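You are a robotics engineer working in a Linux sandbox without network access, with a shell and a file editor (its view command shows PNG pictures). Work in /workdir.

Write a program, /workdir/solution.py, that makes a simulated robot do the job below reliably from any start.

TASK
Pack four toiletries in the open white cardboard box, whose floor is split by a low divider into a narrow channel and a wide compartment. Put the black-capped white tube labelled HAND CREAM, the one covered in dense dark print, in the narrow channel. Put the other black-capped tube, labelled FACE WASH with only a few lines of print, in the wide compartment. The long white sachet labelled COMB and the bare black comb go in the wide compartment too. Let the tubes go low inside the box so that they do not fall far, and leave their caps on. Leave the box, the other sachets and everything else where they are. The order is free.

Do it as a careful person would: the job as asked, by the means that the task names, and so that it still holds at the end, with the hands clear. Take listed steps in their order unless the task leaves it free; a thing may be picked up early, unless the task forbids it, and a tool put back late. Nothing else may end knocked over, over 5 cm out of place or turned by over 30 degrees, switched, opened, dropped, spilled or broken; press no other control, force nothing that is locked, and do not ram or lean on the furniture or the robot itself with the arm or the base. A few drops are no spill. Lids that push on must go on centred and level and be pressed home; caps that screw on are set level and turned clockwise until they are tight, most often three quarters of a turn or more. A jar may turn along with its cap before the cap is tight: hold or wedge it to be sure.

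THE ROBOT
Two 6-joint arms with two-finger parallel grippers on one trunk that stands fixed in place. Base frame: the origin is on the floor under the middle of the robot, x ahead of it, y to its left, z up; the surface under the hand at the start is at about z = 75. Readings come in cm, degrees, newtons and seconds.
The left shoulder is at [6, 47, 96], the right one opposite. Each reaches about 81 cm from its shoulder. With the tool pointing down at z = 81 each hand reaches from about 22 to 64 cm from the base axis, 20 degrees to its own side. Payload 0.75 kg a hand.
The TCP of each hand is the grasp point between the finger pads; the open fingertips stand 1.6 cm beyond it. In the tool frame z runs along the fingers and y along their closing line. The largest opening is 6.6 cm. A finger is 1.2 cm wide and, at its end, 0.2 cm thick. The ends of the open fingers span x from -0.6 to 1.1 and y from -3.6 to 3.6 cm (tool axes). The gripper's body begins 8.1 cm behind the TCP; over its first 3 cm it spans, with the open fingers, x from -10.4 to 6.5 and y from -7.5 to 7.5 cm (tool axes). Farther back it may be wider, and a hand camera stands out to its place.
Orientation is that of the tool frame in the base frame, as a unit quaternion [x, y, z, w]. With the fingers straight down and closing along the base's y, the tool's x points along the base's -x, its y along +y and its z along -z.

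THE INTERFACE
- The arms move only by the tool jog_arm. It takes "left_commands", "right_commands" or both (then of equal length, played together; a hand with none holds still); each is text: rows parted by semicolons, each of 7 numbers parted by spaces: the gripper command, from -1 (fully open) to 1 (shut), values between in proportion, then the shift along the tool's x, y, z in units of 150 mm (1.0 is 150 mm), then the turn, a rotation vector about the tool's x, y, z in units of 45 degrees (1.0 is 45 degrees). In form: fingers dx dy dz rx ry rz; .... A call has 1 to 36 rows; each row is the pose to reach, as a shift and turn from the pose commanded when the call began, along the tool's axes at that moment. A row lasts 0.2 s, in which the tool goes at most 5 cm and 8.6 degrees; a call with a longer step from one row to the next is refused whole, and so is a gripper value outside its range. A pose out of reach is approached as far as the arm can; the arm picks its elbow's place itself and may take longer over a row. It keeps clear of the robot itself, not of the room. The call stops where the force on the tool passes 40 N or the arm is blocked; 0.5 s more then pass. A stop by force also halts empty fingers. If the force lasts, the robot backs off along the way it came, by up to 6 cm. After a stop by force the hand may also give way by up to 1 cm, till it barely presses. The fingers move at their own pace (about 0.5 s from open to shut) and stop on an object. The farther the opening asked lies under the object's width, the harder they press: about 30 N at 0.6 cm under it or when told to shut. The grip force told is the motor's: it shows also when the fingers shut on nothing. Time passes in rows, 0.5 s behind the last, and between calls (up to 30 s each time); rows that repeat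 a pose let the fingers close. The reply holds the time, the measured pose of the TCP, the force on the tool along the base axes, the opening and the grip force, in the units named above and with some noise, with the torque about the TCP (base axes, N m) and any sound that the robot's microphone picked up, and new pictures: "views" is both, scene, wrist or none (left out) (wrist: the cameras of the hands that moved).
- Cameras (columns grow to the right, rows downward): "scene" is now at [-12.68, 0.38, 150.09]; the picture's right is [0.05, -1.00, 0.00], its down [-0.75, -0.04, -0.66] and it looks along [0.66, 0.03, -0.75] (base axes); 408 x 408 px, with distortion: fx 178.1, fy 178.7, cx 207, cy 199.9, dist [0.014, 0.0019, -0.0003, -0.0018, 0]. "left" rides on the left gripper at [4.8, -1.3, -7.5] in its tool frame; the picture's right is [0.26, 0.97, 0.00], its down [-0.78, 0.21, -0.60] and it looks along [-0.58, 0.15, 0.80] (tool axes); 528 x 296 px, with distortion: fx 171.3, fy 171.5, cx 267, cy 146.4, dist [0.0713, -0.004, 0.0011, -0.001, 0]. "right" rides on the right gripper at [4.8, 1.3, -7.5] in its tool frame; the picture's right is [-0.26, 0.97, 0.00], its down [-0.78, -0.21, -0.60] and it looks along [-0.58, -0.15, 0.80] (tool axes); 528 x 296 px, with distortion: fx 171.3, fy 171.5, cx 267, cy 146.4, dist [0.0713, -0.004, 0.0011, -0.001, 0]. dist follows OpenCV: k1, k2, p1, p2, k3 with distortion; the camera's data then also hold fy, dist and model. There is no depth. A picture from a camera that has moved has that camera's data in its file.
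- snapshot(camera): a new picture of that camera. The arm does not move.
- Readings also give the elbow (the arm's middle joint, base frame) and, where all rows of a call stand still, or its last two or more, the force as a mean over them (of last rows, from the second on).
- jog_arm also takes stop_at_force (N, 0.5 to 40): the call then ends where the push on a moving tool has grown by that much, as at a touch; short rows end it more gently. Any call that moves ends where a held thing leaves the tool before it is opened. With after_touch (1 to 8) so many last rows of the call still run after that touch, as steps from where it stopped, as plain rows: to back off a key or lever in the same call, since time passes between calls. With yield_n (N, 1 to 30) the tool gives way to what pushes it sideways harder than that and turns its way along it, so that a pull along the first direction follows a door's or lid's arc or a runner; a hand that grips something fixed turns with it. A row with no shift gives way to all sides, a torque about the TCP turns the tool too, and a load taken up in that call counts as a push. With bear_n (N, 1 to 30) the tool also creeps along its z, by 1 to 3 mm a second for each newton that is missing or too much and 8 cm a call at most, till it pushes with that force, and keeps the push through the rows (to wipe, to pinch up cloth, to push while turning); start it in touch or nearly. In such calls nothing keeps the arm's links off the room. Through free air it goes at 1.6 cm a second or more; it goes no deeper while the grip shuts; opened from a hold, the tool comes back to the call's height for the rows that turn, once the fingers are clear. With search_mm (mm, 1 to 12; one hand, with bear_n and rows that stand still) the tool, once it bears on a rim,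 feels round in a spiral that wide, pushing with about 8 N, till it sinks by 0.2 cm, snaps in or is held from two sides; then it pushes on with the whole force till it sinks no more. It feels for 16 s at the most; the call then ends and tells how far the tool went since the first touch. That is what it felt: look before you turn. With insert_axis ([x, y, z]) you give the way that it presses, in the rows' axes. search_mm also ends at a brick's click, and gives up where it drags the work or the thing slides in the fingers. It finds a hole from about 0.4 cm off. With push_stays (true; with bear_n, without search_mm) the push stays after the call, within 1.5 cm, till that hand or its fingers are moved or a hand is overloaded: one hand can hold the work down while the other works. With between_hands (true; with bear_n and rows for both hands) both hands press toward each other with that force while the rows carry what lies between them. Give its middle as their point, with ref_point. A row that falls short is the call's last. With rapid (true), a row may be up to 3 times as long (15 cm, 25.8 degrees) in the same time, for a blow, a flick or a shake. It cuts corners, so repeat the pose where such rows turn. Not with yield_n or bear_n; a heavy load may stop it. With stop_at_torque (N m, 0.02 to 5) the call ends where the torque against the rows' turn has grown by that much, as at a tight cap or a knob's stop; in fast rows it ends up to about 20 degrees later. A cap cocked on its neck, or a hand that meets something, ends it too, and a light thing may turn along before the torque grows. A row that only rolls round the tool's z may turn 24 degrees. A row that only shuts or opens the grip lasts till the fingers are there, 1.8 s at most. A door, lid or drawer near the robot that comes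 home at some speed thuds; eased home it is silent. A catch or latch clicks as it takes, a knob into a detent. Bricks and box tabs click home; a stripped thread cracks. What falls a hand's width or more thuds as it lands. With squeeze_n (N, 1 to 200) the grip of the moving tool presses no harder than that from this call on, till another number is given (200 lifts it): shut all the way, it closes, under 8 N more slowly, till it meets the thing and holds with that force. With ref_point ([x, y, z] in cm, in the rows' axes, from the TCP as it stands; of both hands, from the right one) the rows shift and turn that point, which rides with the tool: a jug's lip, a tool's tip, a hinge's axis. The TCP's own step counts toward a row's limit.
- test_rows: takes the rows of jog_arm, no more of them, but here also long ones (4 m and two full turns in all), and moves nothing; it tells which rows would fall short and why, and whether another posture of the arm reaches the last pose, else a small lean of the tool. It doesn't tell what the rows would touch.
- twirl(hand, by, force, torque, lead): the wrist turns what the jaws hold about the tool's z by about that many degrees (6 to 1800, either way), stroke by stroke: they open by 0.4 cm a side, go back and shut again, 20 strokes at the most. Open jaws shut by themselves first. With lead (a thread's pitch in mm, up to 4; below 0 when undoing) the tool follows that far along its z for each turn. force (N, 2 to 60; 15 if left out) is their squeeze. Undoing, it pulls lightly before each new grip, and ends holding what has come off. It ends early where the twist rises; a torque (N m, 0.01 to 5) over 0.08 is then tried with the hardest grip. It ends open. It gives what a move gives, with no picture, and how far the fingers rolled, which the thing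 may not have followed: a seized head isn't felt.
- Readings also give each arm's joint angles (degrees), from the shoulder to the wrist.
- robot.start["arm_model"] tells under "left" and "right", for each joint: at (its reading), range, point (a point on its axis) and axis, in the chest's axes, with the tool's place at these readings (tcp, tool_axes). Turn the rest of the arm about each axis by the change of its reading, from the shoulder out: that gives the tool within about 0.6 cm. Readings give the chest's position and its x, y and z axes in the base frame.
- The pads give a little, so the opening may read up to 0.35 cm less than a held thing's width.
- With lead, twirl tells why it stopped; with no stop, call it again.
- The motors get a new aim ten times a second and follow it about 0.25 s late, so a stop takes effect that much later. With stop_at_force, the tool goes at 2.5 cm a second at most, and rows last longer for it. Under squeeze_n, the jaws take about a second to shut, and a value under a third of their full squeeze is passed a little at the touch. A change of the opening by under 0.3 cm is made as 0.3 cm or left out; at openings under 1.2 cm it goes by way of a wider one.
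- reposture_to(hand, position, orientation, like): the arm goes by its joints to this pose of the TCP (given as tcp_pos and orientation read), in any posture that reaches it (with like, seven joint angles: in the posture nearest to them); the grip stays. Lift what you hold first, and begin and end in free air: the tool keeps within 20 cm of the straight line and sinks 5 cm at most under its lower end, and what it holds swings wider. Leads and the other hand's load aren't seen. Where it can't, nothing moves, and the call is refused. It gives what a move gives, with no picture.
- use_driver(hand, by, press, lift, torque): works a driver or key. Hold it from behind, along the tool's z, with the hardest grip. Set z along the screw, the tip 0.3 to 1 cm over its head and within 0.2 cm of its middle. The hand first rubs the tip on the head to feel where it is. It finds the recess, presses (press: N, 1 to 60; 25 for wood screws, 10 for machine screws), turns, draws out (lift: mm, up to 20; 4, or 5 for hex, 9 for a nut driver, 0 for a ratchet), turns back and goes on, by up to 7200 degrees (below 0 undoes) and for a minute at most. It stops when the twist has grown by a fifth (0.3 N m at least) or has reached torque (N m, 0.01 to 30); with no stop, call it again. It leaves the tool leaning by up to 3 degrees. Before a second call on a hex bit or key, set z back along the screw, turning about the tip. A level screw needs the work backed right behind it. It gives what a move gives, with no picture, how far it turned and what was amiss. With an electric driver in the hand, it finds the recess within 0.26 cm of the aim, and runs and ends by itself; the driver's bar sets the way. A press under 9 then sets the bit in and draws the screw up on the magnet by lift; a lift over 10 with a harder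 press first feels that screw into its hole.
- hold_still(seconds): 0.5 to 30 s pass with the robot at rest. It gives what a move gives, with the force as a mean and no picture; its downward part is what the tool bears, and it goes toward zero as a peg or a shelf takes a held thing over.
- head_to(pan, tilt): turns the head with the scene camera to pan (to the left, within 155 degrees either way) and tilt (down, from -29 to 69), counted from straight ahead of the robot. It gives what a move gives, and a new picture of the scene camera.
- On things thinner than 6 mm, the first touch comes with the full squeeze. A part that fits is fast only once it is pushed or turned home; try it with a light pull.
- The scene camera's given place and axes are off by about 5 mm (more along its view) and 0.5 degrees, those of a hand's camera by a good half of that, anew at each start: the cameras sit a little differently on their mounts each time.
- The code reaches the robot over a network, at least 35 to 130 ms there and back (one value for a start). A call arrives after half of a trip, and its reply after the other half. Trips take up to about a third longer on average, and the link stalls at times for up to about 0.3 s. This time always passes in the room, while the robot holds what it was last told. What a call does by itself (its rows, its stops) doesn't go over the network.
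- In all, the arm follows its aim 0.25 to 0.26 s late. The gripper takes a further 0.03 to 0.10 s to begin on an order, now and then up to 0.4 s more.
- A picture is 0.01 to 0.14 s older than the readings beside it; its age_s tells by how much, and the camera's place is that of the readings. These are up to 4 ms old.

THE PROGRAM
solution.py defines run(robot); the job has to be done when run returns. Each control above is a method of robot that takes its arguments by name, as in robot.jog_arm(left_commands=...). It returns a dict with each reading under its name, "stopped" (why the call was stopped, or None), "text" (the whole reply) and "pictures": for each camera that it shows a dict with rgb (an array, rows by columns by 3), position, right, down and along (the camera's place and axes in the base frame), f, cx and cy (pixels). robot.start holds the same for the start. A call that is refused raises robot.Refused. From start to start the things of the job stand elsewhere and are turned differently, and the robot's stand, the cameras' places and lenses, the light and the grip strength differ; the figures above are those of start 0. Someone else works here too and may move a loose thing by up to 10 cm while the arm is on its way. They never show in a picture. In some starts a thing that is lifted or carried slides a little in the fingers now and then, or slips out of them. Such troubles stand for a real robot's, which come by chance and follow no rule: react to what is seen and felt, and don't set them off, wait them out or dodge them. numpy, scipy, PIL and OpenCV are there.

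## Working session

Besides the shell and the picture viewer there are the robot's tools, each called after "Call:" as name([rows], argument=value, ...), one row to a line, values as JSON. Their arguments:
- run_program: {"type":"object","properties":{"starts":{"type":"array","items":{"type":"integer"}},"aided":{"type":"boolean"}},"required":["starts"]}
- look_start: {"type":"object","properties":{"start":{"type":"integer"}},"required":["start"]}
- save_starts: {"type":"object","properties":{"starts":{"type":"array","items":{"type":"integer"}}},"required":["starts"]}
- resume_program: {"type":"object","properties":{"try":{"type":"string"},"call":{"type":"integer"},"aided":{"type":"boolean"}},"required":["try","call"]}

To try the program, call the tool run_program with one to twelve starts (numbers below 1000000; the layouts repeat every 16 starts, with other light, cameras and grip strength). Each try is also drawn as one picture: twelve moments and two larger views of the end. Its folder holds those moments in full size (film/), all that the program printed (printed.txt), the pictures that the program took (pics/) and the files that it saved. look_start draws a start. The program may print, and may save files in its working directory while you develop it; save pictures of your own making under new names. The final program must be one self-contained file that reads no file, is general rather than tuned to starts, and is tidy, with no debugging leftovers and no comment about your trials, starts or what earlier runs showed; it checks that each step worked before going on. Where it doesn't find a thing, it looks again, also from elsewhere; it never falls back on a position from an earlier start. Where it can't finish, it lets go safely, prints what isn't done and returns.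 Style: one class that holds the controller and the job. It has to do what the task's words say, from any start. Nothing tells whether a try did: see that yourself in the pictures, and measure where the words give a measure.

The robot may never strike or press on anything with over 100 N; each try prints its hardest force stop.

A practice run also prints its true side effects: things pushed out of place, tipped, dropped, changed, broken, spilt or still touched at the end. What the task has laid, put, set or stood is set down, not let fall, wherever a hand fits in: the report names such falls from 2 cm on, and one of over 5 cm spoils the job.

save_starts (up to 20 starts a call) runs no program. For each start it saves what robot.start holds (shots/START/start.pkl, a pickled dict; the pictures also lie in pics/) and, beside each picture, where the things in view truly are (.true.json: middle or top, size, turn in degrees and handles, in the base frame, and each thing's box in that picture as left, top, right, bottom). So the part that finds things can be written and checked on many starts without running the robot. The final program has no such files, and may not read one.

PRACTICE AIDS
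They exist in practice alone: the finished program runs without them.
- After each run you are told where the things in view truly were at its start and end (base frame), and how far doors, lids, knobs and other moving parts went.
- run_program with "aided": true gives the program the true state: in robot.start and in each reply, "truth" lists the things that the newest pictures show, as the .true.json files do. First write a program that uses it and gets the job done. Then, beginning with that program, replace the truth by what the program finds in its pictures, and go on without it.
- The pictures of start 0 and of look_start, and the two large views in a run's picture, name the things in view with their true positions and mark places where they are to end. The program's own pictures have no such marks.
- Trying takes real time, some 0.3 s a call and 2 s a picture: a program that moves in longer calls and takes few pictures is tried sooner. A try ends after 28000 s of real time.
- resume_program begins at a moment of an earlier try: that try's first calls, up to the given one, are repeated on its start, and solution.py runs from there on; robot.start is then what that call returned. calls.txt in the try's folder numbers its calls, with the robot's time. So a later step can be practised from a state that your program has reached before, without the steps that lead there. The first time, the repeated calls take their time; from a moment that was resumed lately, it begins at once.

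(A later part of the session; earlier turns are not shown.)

```bash
cd /workdir && cat src/e_job.py
```

```text
# ---------------------------------------------------------------- the controller and the job

# Prior spreads (cm, degrees) of the six numbers that are estimated for each of these.
SPREAD = {"left joints": (1.2, 1.2, 1.5, 3.5, 2.5, 3), "left": (0.2, 0.2, 0.2, 0.5, 0.5, 0.5),
          "right joints": (1.2, 1.2, 1.5, 3.5, 2.5, 3), "right": (0.2, 0.2, 0.2, 0.5, 0.5, 0.5),
          "scene": (0.7, 0.7, 0.7, 0.5, 0.5, 0.5), "box": (1.5, 1.5, 0.02, 0.05, 0.05, 3),
          **{name: (1.5, 1.5, 0.05, 0.5, 0.5, 5) for name in KIND}}
PART = {key: slice(6 * i, 6 * i + 6) for i, key in enumerate(SPREAD)}
JUST_TAKEN = (0.2, 0.15, 0.1, 2, 0.5, 2.5)
IN_HAND = (0.5, 0.15, 0.3, 4, 5, 3)
IN_BOX = (1.2, 0.8, 0.4, 6, 6, 5)
UNMOVED = (0.3, 0.3, 0.1, 2, 2, 2)
# By how many degrees a command has to lead each joint to turn it down and up; the robot refines these as it moves.
LEADS = np.array([(-0.2, -2.8, -0.7, -0.3, -0.55, -0.3), (0.2, -0.5, 0.35, 0.3, 0.15, 0.3)])
LEAD_PLAY = np.array([0.4, 1.6, 1.0, 0.5, 0.6, 0.5])
RELUCTANCE = np.array([0.01, 0.02, 0.01, 0.003, 0.003, 0.001])
SQUEEZE = {"tube": 27, "sachet": 28, "comb": 20}
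# How far the fingertips are sent into the table, and how far a held thing may hang.
PRESS = {"tube": 0.3, "sachet": 0.6, "comb": 0.6}
LET_GO_AT = {"tube": -0.3, "sachet": 0.8, "comb": -0.3}
SAG = {"tube": 8.0, "sachet": 4.0, "comb": 3.0}
# Shut fingers that read less than this, with what the pads give under the squeeze, hold nothing.
EMPTY_GAP, PAD_GIVE = 0.15, 0.003
# Least scores of a search, and least supports of a fit.
FOUND, FOUND_IN_BOX = {"box": 0.1, "tube": 0.6, "sachet": 0.66, "comb": 0.66}, 0.4
SEEN, TRACKED, FROM_INSIDE = 0.6, 0.45, 0.35
SEEN_IN_BOX = {"tube": 0.5, "sachet": 0.35, "comb": 0.5}
# The part of the table in which the arms can reach into a box, from its low to its high corner.
WORKPLACE = ((38, -28), (82, 38))
HEAD_POSES = ((2, 50), (14, 44), (-12, 44), (2, 36))
ATTEMPTS, ROUNDS = 4, 3
# A plan that costs more than this strains the arm or leaves it no room.
MAX_COST, MAX_RELAY_COST = 14, 8
# A thing whose laying has become so much dearer than planned is better taken anew.
WORSE = 2


class Setback(Exception):
    """A step did not work; the thing is looked for anew."""


class Packer:
    """Finds the box and the four things, and packs them one by one under the eye of the hand cameras.

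    One Kalman filter holds the errors of the joint readings and of the scene camera, and the poses of the box and
    the things. Every picture updates it by a fit of known outlines.
    """

    def __init__(self, robot):
        self.robot = robot
        self.troubles = Setback, robot.Refused, np.linalg.LinAlgError
        self.now = dict(robot.start)
        self.pictures = dict(robot.start["pictures"])
        self.command = {}
        self.leads = {hand: LEADS.copy() for hand in SIDE}
        self.fingers = dict.fromkeys(SIDE, -1.0)
        self.parked = dict.fromkeys(SIDE, False)
        self.mounts = {hand: [] for hand in SIDE}
        self.calibrated = set()
        self.x = np.zeros(6 * len(SPREAD))
        self.cov = np.diag(np.concatenate(list(SPREAD.values())) ** 2)
        self.base = {}
        self.holder = {}
        self.pattern = None
        self.tubes_known = False
        self.origin = {}
        self.altered = set()
        self.misses = dict.fromkeys(KIND, 0)
        self.packed = []

    # ------------------------------------------------------------ what is known

    def reading(self, hand):
        return pose(self.now[f"{hand}_tcp_pos"], Rotation.from_quat(self.now[f"{hand}_orientation"]).as_matrix())

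    def angles(self, hand):
        return np.delete(self.now[f"{hand}_joint angles"], 2).astype(float)

    def gap(self, hand):
        return self.now[f"{hand}_finger_gap"]

    def empty(self, hand):
        return self.gap(hand) + PAD_GIVE * self.now[f"{hand}_grasp_force"] < EMPTY_GAP

    def tool(self, hand, x=None):
        """Where the tool truly is."""
        x, q = self.x if x is None else x, self.angles(hand)
        error = difference(forward(hand, q + x[PART[f"{hand} joints"]]), forward(hand, q))
        return nudged(self.reading(hand), error + x[PART[hand]])

    def mount(self, hand):
        shift = np.median(self.mounts[hand], 0) if self.mounts[hand] else np.zeros(3)
        return pose(shift) @ self.pictures[hand]["mount"]

    def eye(self, camera, x=None):
        x = self.x if x is None else x
        if camera == "scene":
            return nudged(camera_pose(self.pictures[camera]), x[PART[camera]])
        return self.tool(camera, x) @ self.mount(camera)

    def where(self, name, x=None):
        x = self.x if x is None else x
        if name in self.holder:
            return self.tool(self.holder[name], x) @ nudged(np.eye(4), x[PART[name]]) @ self.base[name]
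        return nudged(self.base[name], x[PART[name]])

    def grip(self, name):
        """The tool in the frame of the thing that it holds."""
        return inv(self.where(name)) @ self.tool(self.holder[name])

    def solids(self, names):
        return [(self.where(name), HULLS[KIND[name]].min(0), HULLS[KIND[name]].max(0)) for name in names]

    def others(self, name):
        return [other for other in KIND if other != name and other in self.base]

    def suppose(self, name, here, spread=None):
        """Start the estimate of a pose afresh."""
        part = PART[name]
        self.base[name], self.x[part] = here, 0
        self.cov[part], self.cov[:, part] = 0, 0
        self.cov[part, part] = np.diag(np.square(SPREAD[name] if spread is None else spread))

    def doubt(self, key, spread):
        self.cov[PART[key], PART[key]] += np.diag(np.square(spread))

    # ------------------------------------------------------------ seeing

    def keep_picture(self, hand, picture):
        self.pictures[hand] = dict(picture, mount=inv(self.reading(hand)) @ camera_pose(picture))

    def look(self, hand):
        """Take a picture with a hand's camera; empty fingers show how the camera sits on the hand."""
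        self.stand(hand, views="wrist")
        self.keep_picture(hand, self.now["pictures"][hand])
        picture = self.pictures[hand]
        if self.gap(hand) > 3.8 and hand not in self.holder.values() and len(self.mounts[hand]) < 9:
            edges = finger_edges(self.gap(hand))
            shift, _, support = register(picture, lambda eye: edges, lambda x: inv(pose(x) @ picture["mount"]),
                                         [0.25] * 3, search=16)
            if support > 0.5:
                self.mounts[hand].append(shift)

    def cover(self, camera, name):
        """The part of a picture where the fingers, a held thing or things packed later hide the named one."""
        picture = self.pictures[camera]
        if camera == "scene":
            return np.zeros(picture["rgb"].shape[:2], np.float32)
        mask = finger_mask(picture, self.mount(camera), self.gap(camera))
        above = self.packed[self.packed.index(name) + 1:] if name in self.packed else []
        for other in above + [held for held, hand in self.holder.items() if hand == camera and held != name]:
            mask = np.maximum(mask, thing_mask(picture, inv(self.eye(camera)) @ self.where(other), KIND[other]))
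        return mask

    def shows_black(self, camera, name, x, if_hidden):
        """Whether a lying thing's black part is black where the estimate x puts it; shadows and ledges are not."""
        if KIND.get(name) not in BLACK or name in self.holder:
            return True
        picture, eye, to_box = self.pictures[camera], self.eye(camera, x), inv(self.where("box", x))
        *patches, contrast = BLACK[KIND[name]]
        tones = []
        for patch in patches:
            points = apply(self.where(name, x), patch)
            uv, seen = project(picture, apply(inv(eye), points))
            seen &= sample(self.cover(camera, name), uv)[:, 0] < 0.5
            seen &= ~hidden(apply(to_box, points), (to_box @ eye)[:3, 3], WALLS + BLOCKS)
            if seen.mean() < 0.2:
                return if_hidden
            tones.append(np.median(sample(channels(picture)[1], uv)[seen]))
        return tones[1] - tones[0] > contrast

    def fit(self, camera, name, trusted):
        """Fit a thing's outline to the last picture: the support, and the estimates that would follow."""
        def to_camera(x):
            return inv(self.eye(camera, x)) @ self.where(name, x)

        def model(eye):
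            if name == "box":
                return box_model(eye)
            edges, to_box = outline(KIND[name], eye, name in self.altered), inv(self.where("box")) @ self.where(name)
            return edges[~hidden(apply(to_box, edges[:, :3]), apply(to_box, [eye])[0], WALLS + BLOCKS)]

        here, slope = to_camera(self.x), np.zeros((6, len(self.x)))
        for key in {camera, f"{camera} joints", name} & set(PART):
            for i in range(len(self.x))[PART[key]]:
                slope[:, i] = difference(to_camera(self.x + 0.01 * np.eye(len(self.x))[i]), here) / 0.01
        gain = self.cov @ slope.T @ np.linalg.inv(np.linalg.cholesky(slope @ self.cov @ slope.T)).T
        z, information, support = register(self.pictures[camera], model, lambda z: to_camera(self.x + gain @ z),
                                           np.ones(6), self.cover(camera, name), 9 if camera == "scene" else 40)
        x, cov = self.x + gain @ z, self.cov - gain @ (np.eye(6) - np.linalg.inv(information)) @ gain.T
        return support * (z @ z < 30 and self.shows_black(camera, name, x, trusted)), x, cov

    def observe(self, camera, name, needed=SEEN):
        support, x, cov = self.fit(camera, name, trusted=True)
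        if support >= needed:
            self.x, self.cov = x, cov
        return support >= needed

    def observe_any(self, camera, name, poses, spread=None, needed=SEEN):
        """Of several supposed poses of a thing, go on with the one that fits best; the comb may lie either side up."""
        def assume(here, altered):
            self.suppose(name, here, spread)
            self.altered = self.altered - {name} | ({name} if altered else set())

        sides = (False, True) if name == "comb" and name not in self.holder else (name in self.altered,)
        fits = []
        for case in itertools.product(poses, sides):
            assume(*case)
            fits.append((*self.fit(camera, name, trusted=False), case))
        support, x, cov, case = max(fits, key=lambda fit: fit[0])
        assume(*case)
        if support >= needed:
            self.x, self.cov = x, cov
        return support >= needed

    def view_plan(self, hand, targets, distance):
        return plan_view(hand, self.pictures[hand], self.mount(hand), targets, distance,
                         self.where("box"), self.angles(hand))

    def view(self, hand, targets, distance):
        """Take a picture of these points with the hand's camera."""
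        self.fingers[hand] = -1.0
        self.travel(hand, self.view_plan(hand, targets, distance)[1])
        self.look(hand)

    # ------------------------------------------------------------ moving

    def update(self, reply):
        before = {hand: self.angles(hand) for hand in SIDE}
        self.now.update(reply)
        for hand in SIDE:
            keep, part = np.exp(-np.abs(self.angles(hand) - before[hand]).max() / 40), PART[hand]
            self.x[part] *= keep
            self.cov[part] *= keep
            self.cov[:, part] *= keep
            self.doubt(hand, np.multiply(SPREAD[hand], np.sqrt(1 - keep ** 2)))

    def reposture(self, hand, aim):
        """Command joint angles outright; this also makes the command known again after a stop."""
        goal = forward(hand, aim)
        self.update(self.robot.reposture_to(hand=hand, position=goal[:3, 3].tolist(),
                                            orientation=Rotation.from_matrix(goal[:3, :3]).as_quat().tolist(),
                                            like=np.insert(aim, 2, 0).tolist()))
        self.command[hand] = joints(hand, self.reading(hand)) if self.now["stopped"] else aim

    def send(self, hand, aims, **options):
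        """Command joint angles, a row for each; tells whether all of them were played."""
        for first in range(0, len(aims), 36):
            batch = np.array(aims[first:first + 36])
            steps = inv(forward(hand, self.command[hand])) @ forward(hand, batch)
            rows = np.c_[np.full(len(batch), self.fingers[hand]), steps[:, :3, 3] / 15,
                         Rotation.from_matrix(steps[:, :3, :3]).as_rotvec(degrees=True) / 45]
            text = "; ".join(" ".join(f"{value:.6f}" for value in row) for row in rows)
            self.update(self.robot.jog_arm(**{f"{hand}_commands": text}, **options))
            self.command[hand] = batch[-1]
            if self.now["stopped"] or "out of reach" in self.now["text"]:
                self.reposture(hand, self.angles(hand) + self.leads[hand].mean(0))
                return False
        return True

    def stand(self, hand, rows=1, **options):
        for _ in range(5):
            if self.send(hand, [self.command[hand]] * rows, **options):
                return

    def needed_angles(self, hand, goal):
        """The joint readings at which the tool truly is at the goal."""
        return joints(hand, nudged(goal, -self.x[PART[hand]])) - self.x[PART[f"{hand} joints"]]

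    def follow(self, hand, route, pace, learn):
        """Go through joint readings, easing in at the end; each command leads its joint by the friction."""
        leads, last = self.leads[hand], self.angles(hand)
        lead, way = np.clip(self.command[hand] - last, *(leads + [[-1], [1]])), np.zeros(6, int)
        readings, aims = [last], [self.command[hand]]
        for q in np.maximum(route, JOINT_LOW - 4):
            moving = np.abs(q - last) > 0.07
            way = np.where(moving, np.sign(q - last), way).astype(int)
            lead = np.where(moving, np.where(way > 0, leads[1], leads[0]), lead)
            q = np.where(moving, q, last)
            readings += [last, q]
            aims += [last + lead, q + lead]
            last = q
        readings, aims = np.array(readings), np.array(aims)
        rows = np.cumsum(np.r_[0, np.maximum(row_count(hand, readings) / pace, row_count(hand, aims)) + 1e-6])
        times = rows[-1] - np.r_[0, 0.15, 0.45, np.arange(1.05, rows[-1], 1)][::-1]
        done = self.send(hand, np.array([np.interp(times[times > 0], rows, column) for column in aims.T]).T)
        if done and learn:
            leads[(way + 1) // 2, range(6)] += 0.6 * np.abs(way) * (last - self.angles(hand))
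            np.clip(leads, LEADS - LEAD_PLAY, LEADS + LEAD_PLAY, out=leads)
        return done

    def drive(self, hand, route, pace=1.0, learn=True):
        """Follow joint readings to their end.

        A stretched arm's friction can stop a call: then go on more slowly. Unless the hand is on its way up,
        something may also be in the way, so give up soon.
< truncated lines 299-438 >
...]

    def plausible(self, name, here):
        """A match is false where it is the other tube, or where ledges of the box or their shadows make it."""
        local = inv(self.where("box")) @ here
        if in_box(local):
            floors = (WIDE, NARROW) if KIND[name] == "tube" else (WIDE,)
            on_floor = any(low + 0.8 < local[1, 3] < high - 0.8 for (_, low), (_, high) in floors)
            if not (in_compartment(name, local) if name == "sachet" else on_floor or abs(local[1, 0]) > 0.25):
                return False
        return not any(np.linalg.norm((self.where(other) - here)[:2, 3]) < 2.5
                       for other in self.others(name) if KIND[other] == KIND[name])

    def calibrate(self, hand):
        """Learn the arm's joint errors from two views of the box."""
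        for attempt in range(2):
            if hand in self.calibrated:
                return
            if attempt:
                self.find_box()
            for height, distance in ((RIM, 32), (2.55, 28)):
                self.view(hand, apply(self.where("box"), BOX_EDGES[BOX_EDGES[:, 2] == height][::12, :3]), distance)
                if self.observe(hand, "box"):
                    self.calibrated.add(hand)
        if hand not in self.calibrated:
            raise Setback(f"the {hand} camera does not find the box")

    def survey_of(self, targets, distance):
        """Look at these points with the hand that is readier and gets the better view; returns that hand."""
        hand = min(SIDE, key=lambda hand: self.view_plan(hand, targets, distance)[0] + 0.15 * self.parked[hand]
                   + 0.3 * (hand not in self.calibrated) + 0.005 * np.linalg.norm(shoulder(hand) - targets.mean(0)))
        self.calibrate(hand)
        self.view(hand, targets, distance)
        self.observe(hand, "box")
        return hand

    def inspect(self, name, needed=SEEN):
        """Look at a thing from close by; returns the hand that saw it, or None."""
        here = self.where(name)
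        inside = in_box(inv(self.where("box")) @ here)
        hand = self.survey_of(apply(here, HULLS[KIND[name]]), 24 if inside else 19)
        poses = [here] if KIND[name] == "sachet" else [here, here @ pose(rotation=turn("z", 180))]
        return hand if self.observe_any(hand, name, poses, IN_BOX if inside else None, needed) else None

    def find(self, name):
        """Look for a thing from the head, round its last place, then all over; returns the hand that saw it."""
        patch = np.array(list(itertools.product((-7, 0, 7), (-9, 0, 9), (0,))), float)
        spots = [apply(inv(self.where("box")), [self.where(name)[:3, 3]])[0, :2]] if name in self.base else []
        self.base.pop(name, None)
        self.find_box()
        for spot in [None, *spots, (0, 0), (4, 6), (-4, -6), (-22, 12), (-22, -12), (-8, -26), (-8, 28)]:
            camera = "scene" if spot is None else self.survey_of(apply(self.where("box"), patch + (*spot, FLOOR)), 28)
            for here in self.sightings(camera, name)[:2]:
                self.suppose(name, here)
                if (hand := self.inspect(name)) and self.plausible(name, self.where(name)):
                    return hand
                del self.base[name]
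        raise Setback(f"the {name} is nowhere to be seen")

    def survey(self):
        """Find the box and the things in the head's view; which tube is which is still open."""
        self.find_box()
        for name in KIND:
            for here in self.sightings("scene", name)[:1]:
                self.suppose(name, here)

    def tell_tubes(self):
        """Look at both tubes from close by, and name them by how densely they are printed."""
        prints = {}
        for name in ("hand cream", "face wash"):
            hand = name in self.base and self.inspect(name) or self.find(name)
            prints[name] = print_share(self.pictures[hand], inv(self.eye(hand)) @ self.where(name))
        print(prints)  # dev
        if max(prints.values()) < 1.4 * min(prints.values()):
            raise Setback("the tubes look alike")
        sparse, dense = (self.where(tube) for tube in sorted(prints, key=prints.get))
        self.suppose("face wash", sparse)
        self.suppose("hand cream", dense)
        self.tubes_known = True

    def in_place(self, name):
        return in_compartment(name, inv(self.where("box")) @ self.where(name))

    # ------------------------------------------------------------ handling

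    def pick(self, hand, name, grip):
        kind = KIND[name]
        self.calibrate(hand)
        self.fingers[hand] = 1 - 2 * PICK_GAP[kind] / OPEN
        self.travel(hand, raised(hand, self.where(name) @ grip_pose(kind, *grip), 9))
        for height, tolerance in ((4, 0.5), (1.5, 0.15)):
            self.look(hand)
            self.doubt(name, (0.4, 0.4, 0, 0, 0, 2))
            if not self.observe(hand, name, TRACKED):
                raise Setback(f"the {name} is not where it was")
            goal = self.where(name) @ grip_pose(kind, *grip)
            self.settle(hand, raised(hand, goal, height), tolerance, 0.5)
        self.correct(hand, raised(hand, goal, -PRESS[kind] - 0.2 * min(self.misses[name], 2)), learn=False)
        print("down", np.round(difference(self.tool(hand), goal), 2))  # dev
        self.fingers[hand] = 1.0
        self.stand(hand, 3, squeeze_n=SQUEEZE[kind])
        print("gap", self.gap(hand), width_at(kind, grip[0]), np.round(difference(self.tool(hand), goal), 2))  # dev
        if kind == "sachet":
            self.altered.add(name)
        if self.empty(hand) or abs(self.gap(hand) - (kind != "sachet") * width_at(kind, grip[0]) + 0.1) > 0.7:
            self.misses[name] += 1
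            self.open_to(hand, PICK_GAP[kind])
            raise Setback(f"the fingers missed the {name}")
        self.origin[name] = self.where(name)
        self.holder[name] = hand
        self.suppose(name, inv(grip_pose(kind, *grip)), JUST_TAKEN)
        self.look(hand)
        if kind != "sachet":
            self.observe(hand, name)
        if kind == "tube":
            picture = self.pictures[hand]
            self.pattern = print_pattern(picture, lettering(picture, self.cover(hand, name)),
                                         inv(self.eye(hand)) @ self.where(name))
        self.rise(hand, 6)
        self.look(hand)
        if not self.check_hold(hand, name):
            self.regrip(name)

    def regrip(self, name):
        """Ask for a new grip, unless that has been tried often enough."""
        self.misses[name] += 1
        if self.misses[name] < 3:
            raise Setback(f"the {name} does not sit well in the fingers")

    def check_hold(self, hand, name):
        """See how a thing sits in the fingers: a tube by its print, the comb by its outline; the sachet is felt."""
        self.feel_hold(hand)
        held, picture = inv(self.grip(name)), self.pictures[hand]
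        if KIND[name] == "tube":
            slide, match = find_slide(picture, self.cover(hand, name), inv(self.mount(hand)), held, self.pattern)
            self.suppose(name, slide @ held, JUST_TAKEN)
            return match > 0.3
        self.suppose(name, held, IN_HAND)
        return name == "sachet" or self.observe(hand, name, SEEN_IN_BOX["comb"])

    def release(self, hand, name, rest, spread):
        """Open the fingers and lift them off; the thing should have come to rest at this pose."""
        self.open_to(hand, FREE_GAP["sachet"] if name == "sachet" else self.gap(hand) + 1.0)
        del self.holder[name]
        self.suppose(name, rest, spread)
        self.rise(hand, 10)

    def put_down(self, hand, name, there):
        goal = there @ self.grip(name)
        self.travel(hand, raised(hand, goal, 5))
        self.settle(hand, raised(hand, goal, 1.5), 0.4, 0.5)
        self.correct(hand, raised(hand, goal, LET_GO_AT[KIND[name]]), learn=False)
        self.release(hand, name, flat_pose(*there[:2, 3], yaw_of(there)), None)

    def lay(self, hand, name, place, planned):
        """Carry a thing into the box, correcting its place by what the hand's camera sees on the way down."""
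        kind = KIND[name]

        def replan(place):
            box, packed = self.where("box"), self.solids(self.packed)
            cost, place = plan_place(hand, name, self.grip(name), box, packed, place)
            print(name, "cost", round(cost, 2), np.round(place, 1))  # dev
            if cost > MAX_COST:
                raise Setback(f"the {name} cannot be laid as it is held")
            if cost > planned + WORSE:
                self.regrip(name)
            return place, lay_pose(kind, box, packed, *place)[0] @ self.grip(name)

        def look():
            self.look(hand)
            if not self.check_hold(hand, name) and kind == "tube":
                self.regrip(name)

        for attempt in range(2):
            place, goal = replan(place)
            self.travel(hand, raised(hand, goal, 17))
            look()
            self.doubt("box", (0.15, 0.15, 0, 0, 0, 0.4))
            if self.observe(hand, "box") or attempt:
                break
            self.find_box()
        place, goal = replan(place)
        self.settle(hand, raised(hand, goal, 15), 0.6, 2.5)
        self.trace(hand, raised(hand, goal, np.arange(13, 6, -2)), 0.5)
        look()
        if not self.observe(hand, "box", FROM_INSIDE):
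            raise Setback("the box is not where it was")
        place, goal = replan(place)
        self.settle(hand, raised(hand, goal, 1.5), 0.2, 0.5)
        self.correct(hand, raised(hand, goal, LET_GO_AT[kind]), learn=False)
        print("down", np.round(difference(self.tool(hand), goal), 2))  # dev
        self.feel_hold(hand)
        lying = lay_pose(kind, self.where("box"), self.solids(self.packed), *place[:3], 0, 0, 0)[0]
        self.release(hand, name, lying, IN_BOX)
        self.look(hand)
        self.observe(hand, "box")
        if not (self.observe(hand, name, SEEN_IN_BOX[kind]) or self.inspect(name, SEEN_IN_BOX[kind])):
            raise Setback(f"the {name} is not where it was laid")

    def pack(self, name):
        """Plan and do one move into the box, by way of the table if no single grip serves well."""
        kind, thing, box = KIND[name], self.where(name), self.where("box")
        solids, packed = self.solids(self.others(name)) + [(box, *block) for block in BLOCKS], self.solids(self.packed)
        plans = {hand: plan_packing(hand, name, thing, box, solids, packed) for hand in SIDE}
        hand = min(plans, key=lambda hand: plans[hand][0])
        cost, grip, place = plans[hand]
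        print(name, hand, round(cost, 2), np.round(grip, 1), np.round(place, 1))  # dev
        if cost > 3:
            ideal = {hand: plan_packing(hand, name, None, box, solids, packed) for hand in SIDE}
            taker = min(ideal, key=lambda hand: ideal[hand][0])
            if ideal[taker][0] + 1 < cost:
                second = grip_pose(kind, *ideal[taker][1])
                relays = {giver: plan_relay(giver, taker, kind, thing, second, box, solids) for giver in SIDE}
                giver = min(relays, key=lambda hand: relays[hand][0])
                print("relay", giver, taker, ideal[taker][0], relays[giver][0], np.round(relays[giver][1], 1), relays[giver][2][:2, 3], yaw_of(relays[giver][2]))  # dev
                if relays[giver][0] < MAX_RELAY_COST and relays[giver][0] + ideal[taker][0] + 0.5 < cost:
                    self.pick(giver, name, relays[giver][1])
                    self.put_down(giver, name, relays[giver][2])
                    hand, (cost, grip, place) = taker, ideal[taker]
        if cost > MAX_COST:
            raise Setback(f"no hand gets at the {name}")
        self.pick(hand, name, grip)
        self.lay(hand, name, place, cost)

    def let_go(self):
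        """Set whatever is still in the fingers down near where it was taken; a hand that stays blocked just opens."""
        for blocked in (False, False, False, True):
            for name, hand in list(self.holder.items()):
                with contextlib.suppress(*self.troubles):
                    self.feel_hold(hand)
                    if blocked:
                        self.release(hand, name, self.origin[name], None)
                    else:
                        self.put_down(hand, name, plan_rest(hand, KIND[name], self.grip(name), self.origin[name],
                                                            self.where("box"), self.solids(self.others(name))))

    # ------------------------------------------------------------ the job

    def see_to(self, name):
        """Get one thing into its compartment, looking for it anew after each setback."""
        for attempt in range(ATTEMPTS):
            try:
                if KIND[name] == "tube" and not self.tubes_known:
                    self.tell_tubes()
                elif attempt or name not in self.base or not self.inspect(name):
                    self.find(name)
                if not self.in_place(name):
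                    self.pack(name)
                if not self.in_place(name):
                    raise Setback(f"the {name} has not come to rest in its compartment")
                self.packed.append(name)
                return
            except self.troubles as setback:
                print(f"Setback: {setback}.")
                self.let_go()

    def review(self):
        """Look into the box once more, and strike off what has left its compartment."""
        if not self.packed:
            return
        hand = self.survey_of(np.vstack([apply(self.where(name), HULLS[KIND[name]][::3]) for name in self.packed]), 24)
        unseen = []
        for name in self.packed:
            for spread, needed in ((UNMOVED, SEEN_IN_BOX[KIND[name]]), (IN_BOX, SEEN)):
                self.suppose(name, self.where(name), spread)
                if self.observe(hand, name, needed):
                    break
            else:
                unseen.append(name)
        print("unseen", unseen)  # dev
        if unseen:
            self.find_box()
        for name in list(self.packed):
            if not self.in_place(name) or name in unseen and self.sightings("scene", name):
                self.packed.remove(name)

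    def run(self):
        self.begin()
        for _ in range(ROUNDS):
            try:
                if "box" not in self.base:
                    self.survey()
                for name in COMPARTMENT:
                    if name not in self.packed:
                        self.see_to(name)
                self.review()
            except self.troubles as setback:
                print(f"Setback: {setback}.")
            if len(self.packed) == len(KIND):
                break
        for hand in SIDE:
            with contextlib.suppress(*self.troubles):
                self.park(hand)
        for name in KIND:
            if name not in self.packed:
                print(f"Not done: the {name} is not in its compartment.")


def run(robot):
    Packer(robot).run()
```

```bash
cd /workdir && sed -n 295,440p src/e_job.py
```

```text
        """Follow joint readings to their end.

        A stretched arm's friction can stop a call: then go on more slowly. Unless the hand is on its way up,
        something may also be in the way, so give up soon.
        """
        self.parked[hand] = False
        patience = 10
        while not self.follow(hand, route, pace, learn):
            self.stand(hand, 6 if hand in self.holder.values() else 1)
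            self.feel_hold(hand)
            ways = forward(hand, np.array(route))[:, :3, 3] - self.reading(hand)[:3, 3]
            nearest = np.argmin(np.linalg.norm(ways, axis=1) + 0.1 * np.abs(route - self.angles(hand)).max(1))
            patience -= 1 if ways[nearest:nearest + 3, 2].mean() > 0.3 else 4
            if patience <= 0:
                raise Setback(f"the {hand} arm does not get on")
            route, pace = route[nearest:], max(0.6 * pace, 0.2)

    def trace(self, hand, path, pace=1.0):
        """Move the tool through poses."""
        self.drive(hand, [self.needed_angles(hand, tool) for tool in path], pace)

    def glide(self, hand, goal):
        """Move the tool straight to a pose nearby."""
        start = self.tool(hand)
        step = difference(goal, start)
        count = int(max(np.linalg.norm(step[:3]) / 2, np.linalg.norm(step[3:]) / 4)) + 1
        self.trace(hand, [nudged(start, step * (k + 1) / count) for k in range(count)], 0.5)

    def rise(self, hand, height):
        self.trace(hand, raised(hand, self.tool(hand), along(0, height, 1.5)[1:]), 0.5)

    def correct(self, hand, goal, learn=True):
        """A short move to the goal that turns the joints little and minds the place more than the tilt."""
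        q, weight = self.angles(hand), np.array([1, 1, 1, 0.2, 0.2, 0.2])
        slope = np.array([weight * difference(forward(hand, q + e), forward(hand, q - e)) for e in 0.5 * np.eye(6)]).T
        miss = weight * difference(goal, self.tool(hand))
        step = np.linalg.solve(slope.T @ slope + np.diag(RELUCTANCE), slope.T @ miss)
        self.drive(hand, [q + step], 0.25, learn)

    def settle(self, hand, goal, tolerance, slack=0.0, tries=4):
        """Bring the tool to a pose; its height may stay off by the slack."""
        for _ in range(tries):
            miss = difference(goal, self.tool(hand))
            miss[2] -= np.clip(miss[2], -slack, slack)
            if np.linalg.norm(miss[:3]) < tolerance and np.linalg.norm(miss[3:]) < 2.5:
                break
            if np.linalg.norm(miss[:3]) > 2 or np.linalg.norm(miss[3:]) > 4:
                self.glide(hand, goal)
            else:
                self.correct(hand, nudged(self.tool(hand), miss))

    def feel_hold(self, hand):
        """Check by the fingers' gap that a load is still there."""
        for name in [name for name in self.holder if self.holder[name] == hand]:
            if self.empty(hand):
                here = self.where(name)
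                del self.holder[name]
                self.suppose(name, flat_pose(*here[:2, 3], yaw_of(here)))
                raise Setback(f"the {name} slipped out")

    def carried_points(self, hand):
        loads = [apply(inv(self.grip(name)), HULLS[KIND[name]] - (0, 0, sag))
                 for name in self.holder if self.holder[name] == hand for sag in (0, SAG[KIND[name]])]
        return np.vstack([finger_points(OPEN)[::2], BODY[hand], *loads])

    def travel(self, hand, goal):
        """Rise as far as is needed to cross over to the goal, and come down on it."""
        for other in SIDE:
            if other != hand:
                self.park(other)
        start, points, box = self.tool(hand), self.carried_points(hand), self.where("box")
        routes = []
        for level in min(start[2, 3], goal[2, 3]) + np.arange(0, 34, 3):
            up, down = excess(level - start[2, 3]), excess(level - goal[2, 3])
            a, b = joints(hand, raised(hand, start, up)), joints(hand, raised(hand, goal, down))
            cross = forward(hand, np.linspace(a, b, int(np.abs(a - b).max() / 3) + 2))
            room = min(clearance(hand, cross, points, box).min(), apply(cross, points)[..., 2].min() - TABLE_Z - 1.5)
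            routes.append((min(room, 2.5) - 0.001 * level, up, cross, down))
            if room >= 2.5:
                break
        _, up, cross, down = max(routes, key=lambda route: route[0])
        self.trace(hand, [*raised(hand, start, np.arange(2, up, 2)), *cross,
                          *raised(hand, goal, np.arange(0, down, 2)[::-1])])

    def parking_pose(self, hand):
        return pose((27, 45 * SIDE[hand], 105), DOWN)

    def park(self, hand):
        if not self.parked[hand]:
            self.parked[hand] = True
            self.travel(hand, self.parking_pose(hand))
            self.parked[hand] = True

    def open_to(self, hand, gap):
        self.fingers[hand] = float(np.clip(1 - 2 * gap / OPEN, -1, 1))
        self.stand(hand, 2)

    # ------------------------------------------------------------ finding

    def begin(self):
        """Take both arms out of the scene camera's way."""
        for hand in SIDE:
            self.keep_picture(hand, self.pictures[hand])
        for hand in SIDE:
            self.reposture(hand, joints(hand, self.parking_pose(hand)))
            self.parked[hand] = True

    def find_box(self):
        """Find the box in the head's view, turning the head if need be; what is in the box goes along with it."""
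        for hand in SIDE:
            self.park(hand)
        inside = {name: inv(self.where("box")) @ self.where(name) for name in self.packed}
        known = self.base.copy(), self.x.copy(), self.cov.copy()
        for pan, tilt in HEAD_POSES:
            self.update(self.robot.head_to(pan=pan, tilt=tilt))
            picture = self.pictures["scene"] = self.now["pictures"]["scene"]
            self.doubt("scene", np.multiply(SPREAD["scene"], 0.3))
            score, x, y, yaw = search(picture, inv(flat_pose(0, 0, 0)) @ self.eye("scene"), BOX_OUTLINE, *WORKPLACE,
                                      np.arange(-45, 46, 3.0))[0]
            poses = [flat_pose(x, y, yaw), flat_pose(x, y, yaw + 180)]
            if score > FOUND["box"] and self.observe_any("scene", "box", poses, None, TRACKED):
                for name, here in inside.items():
                    self.suppose(name, self.where("box") @ here, IN_BOX)
                return
        self.base, self.x, self.cov = known
        raise Setback("the box is not to be seen")

    def sightings(self, camera, name):
        """Poses at which the last picture may show the thing, on the table or in the box, the clearest first."""
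        picture, box, kind = self.pictures[camera], self.where("box"), KIND[name]
        eye, cover = self.eye(camera), self.cover(camera, None)
        edges = outline(kind, np.array([0, 0, 100.0]), name in self.altered)[::2]
        areas = [(flat_pose(0, 0, 0), (DECK_X, box[1, 3] - 42), (box[0, 3] + 12, box[1, 3] + 45),
                  box_mask(picture, inv(eye) @ box), FOUND[kind])]
        if camera != "scene":
            areas += [(box @ pose((0, 0, z)), -BOX_IN, BOX_IN, 1 - opening_mask(picture, inv(eye) @ box), FOUND_IN_BOX)
                      for z in (FLOOR, 2.0)]
        found = []
        for frame, low, high, blocked, needed in areas:
            matches = search(picture, inv(frame) @ eye, edges, low, high, np.arange(0, 360, 5.0),
                             np.maximum(cover, blocked), None if camera == "scene" else BLACK.get(kind))
            found += [(score - needed, frame @ flat_pose(*place, 0)) for score, *place in matches if score > needed]
            print("sightings", camera, name, np.round(matches[:3], 2).tolist())  # dev
        return [here for _, here in sorted(found, key=lambda entry: -entry[0]) if self.plausible(name, here)]

    def plausible(self, name, here):
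```

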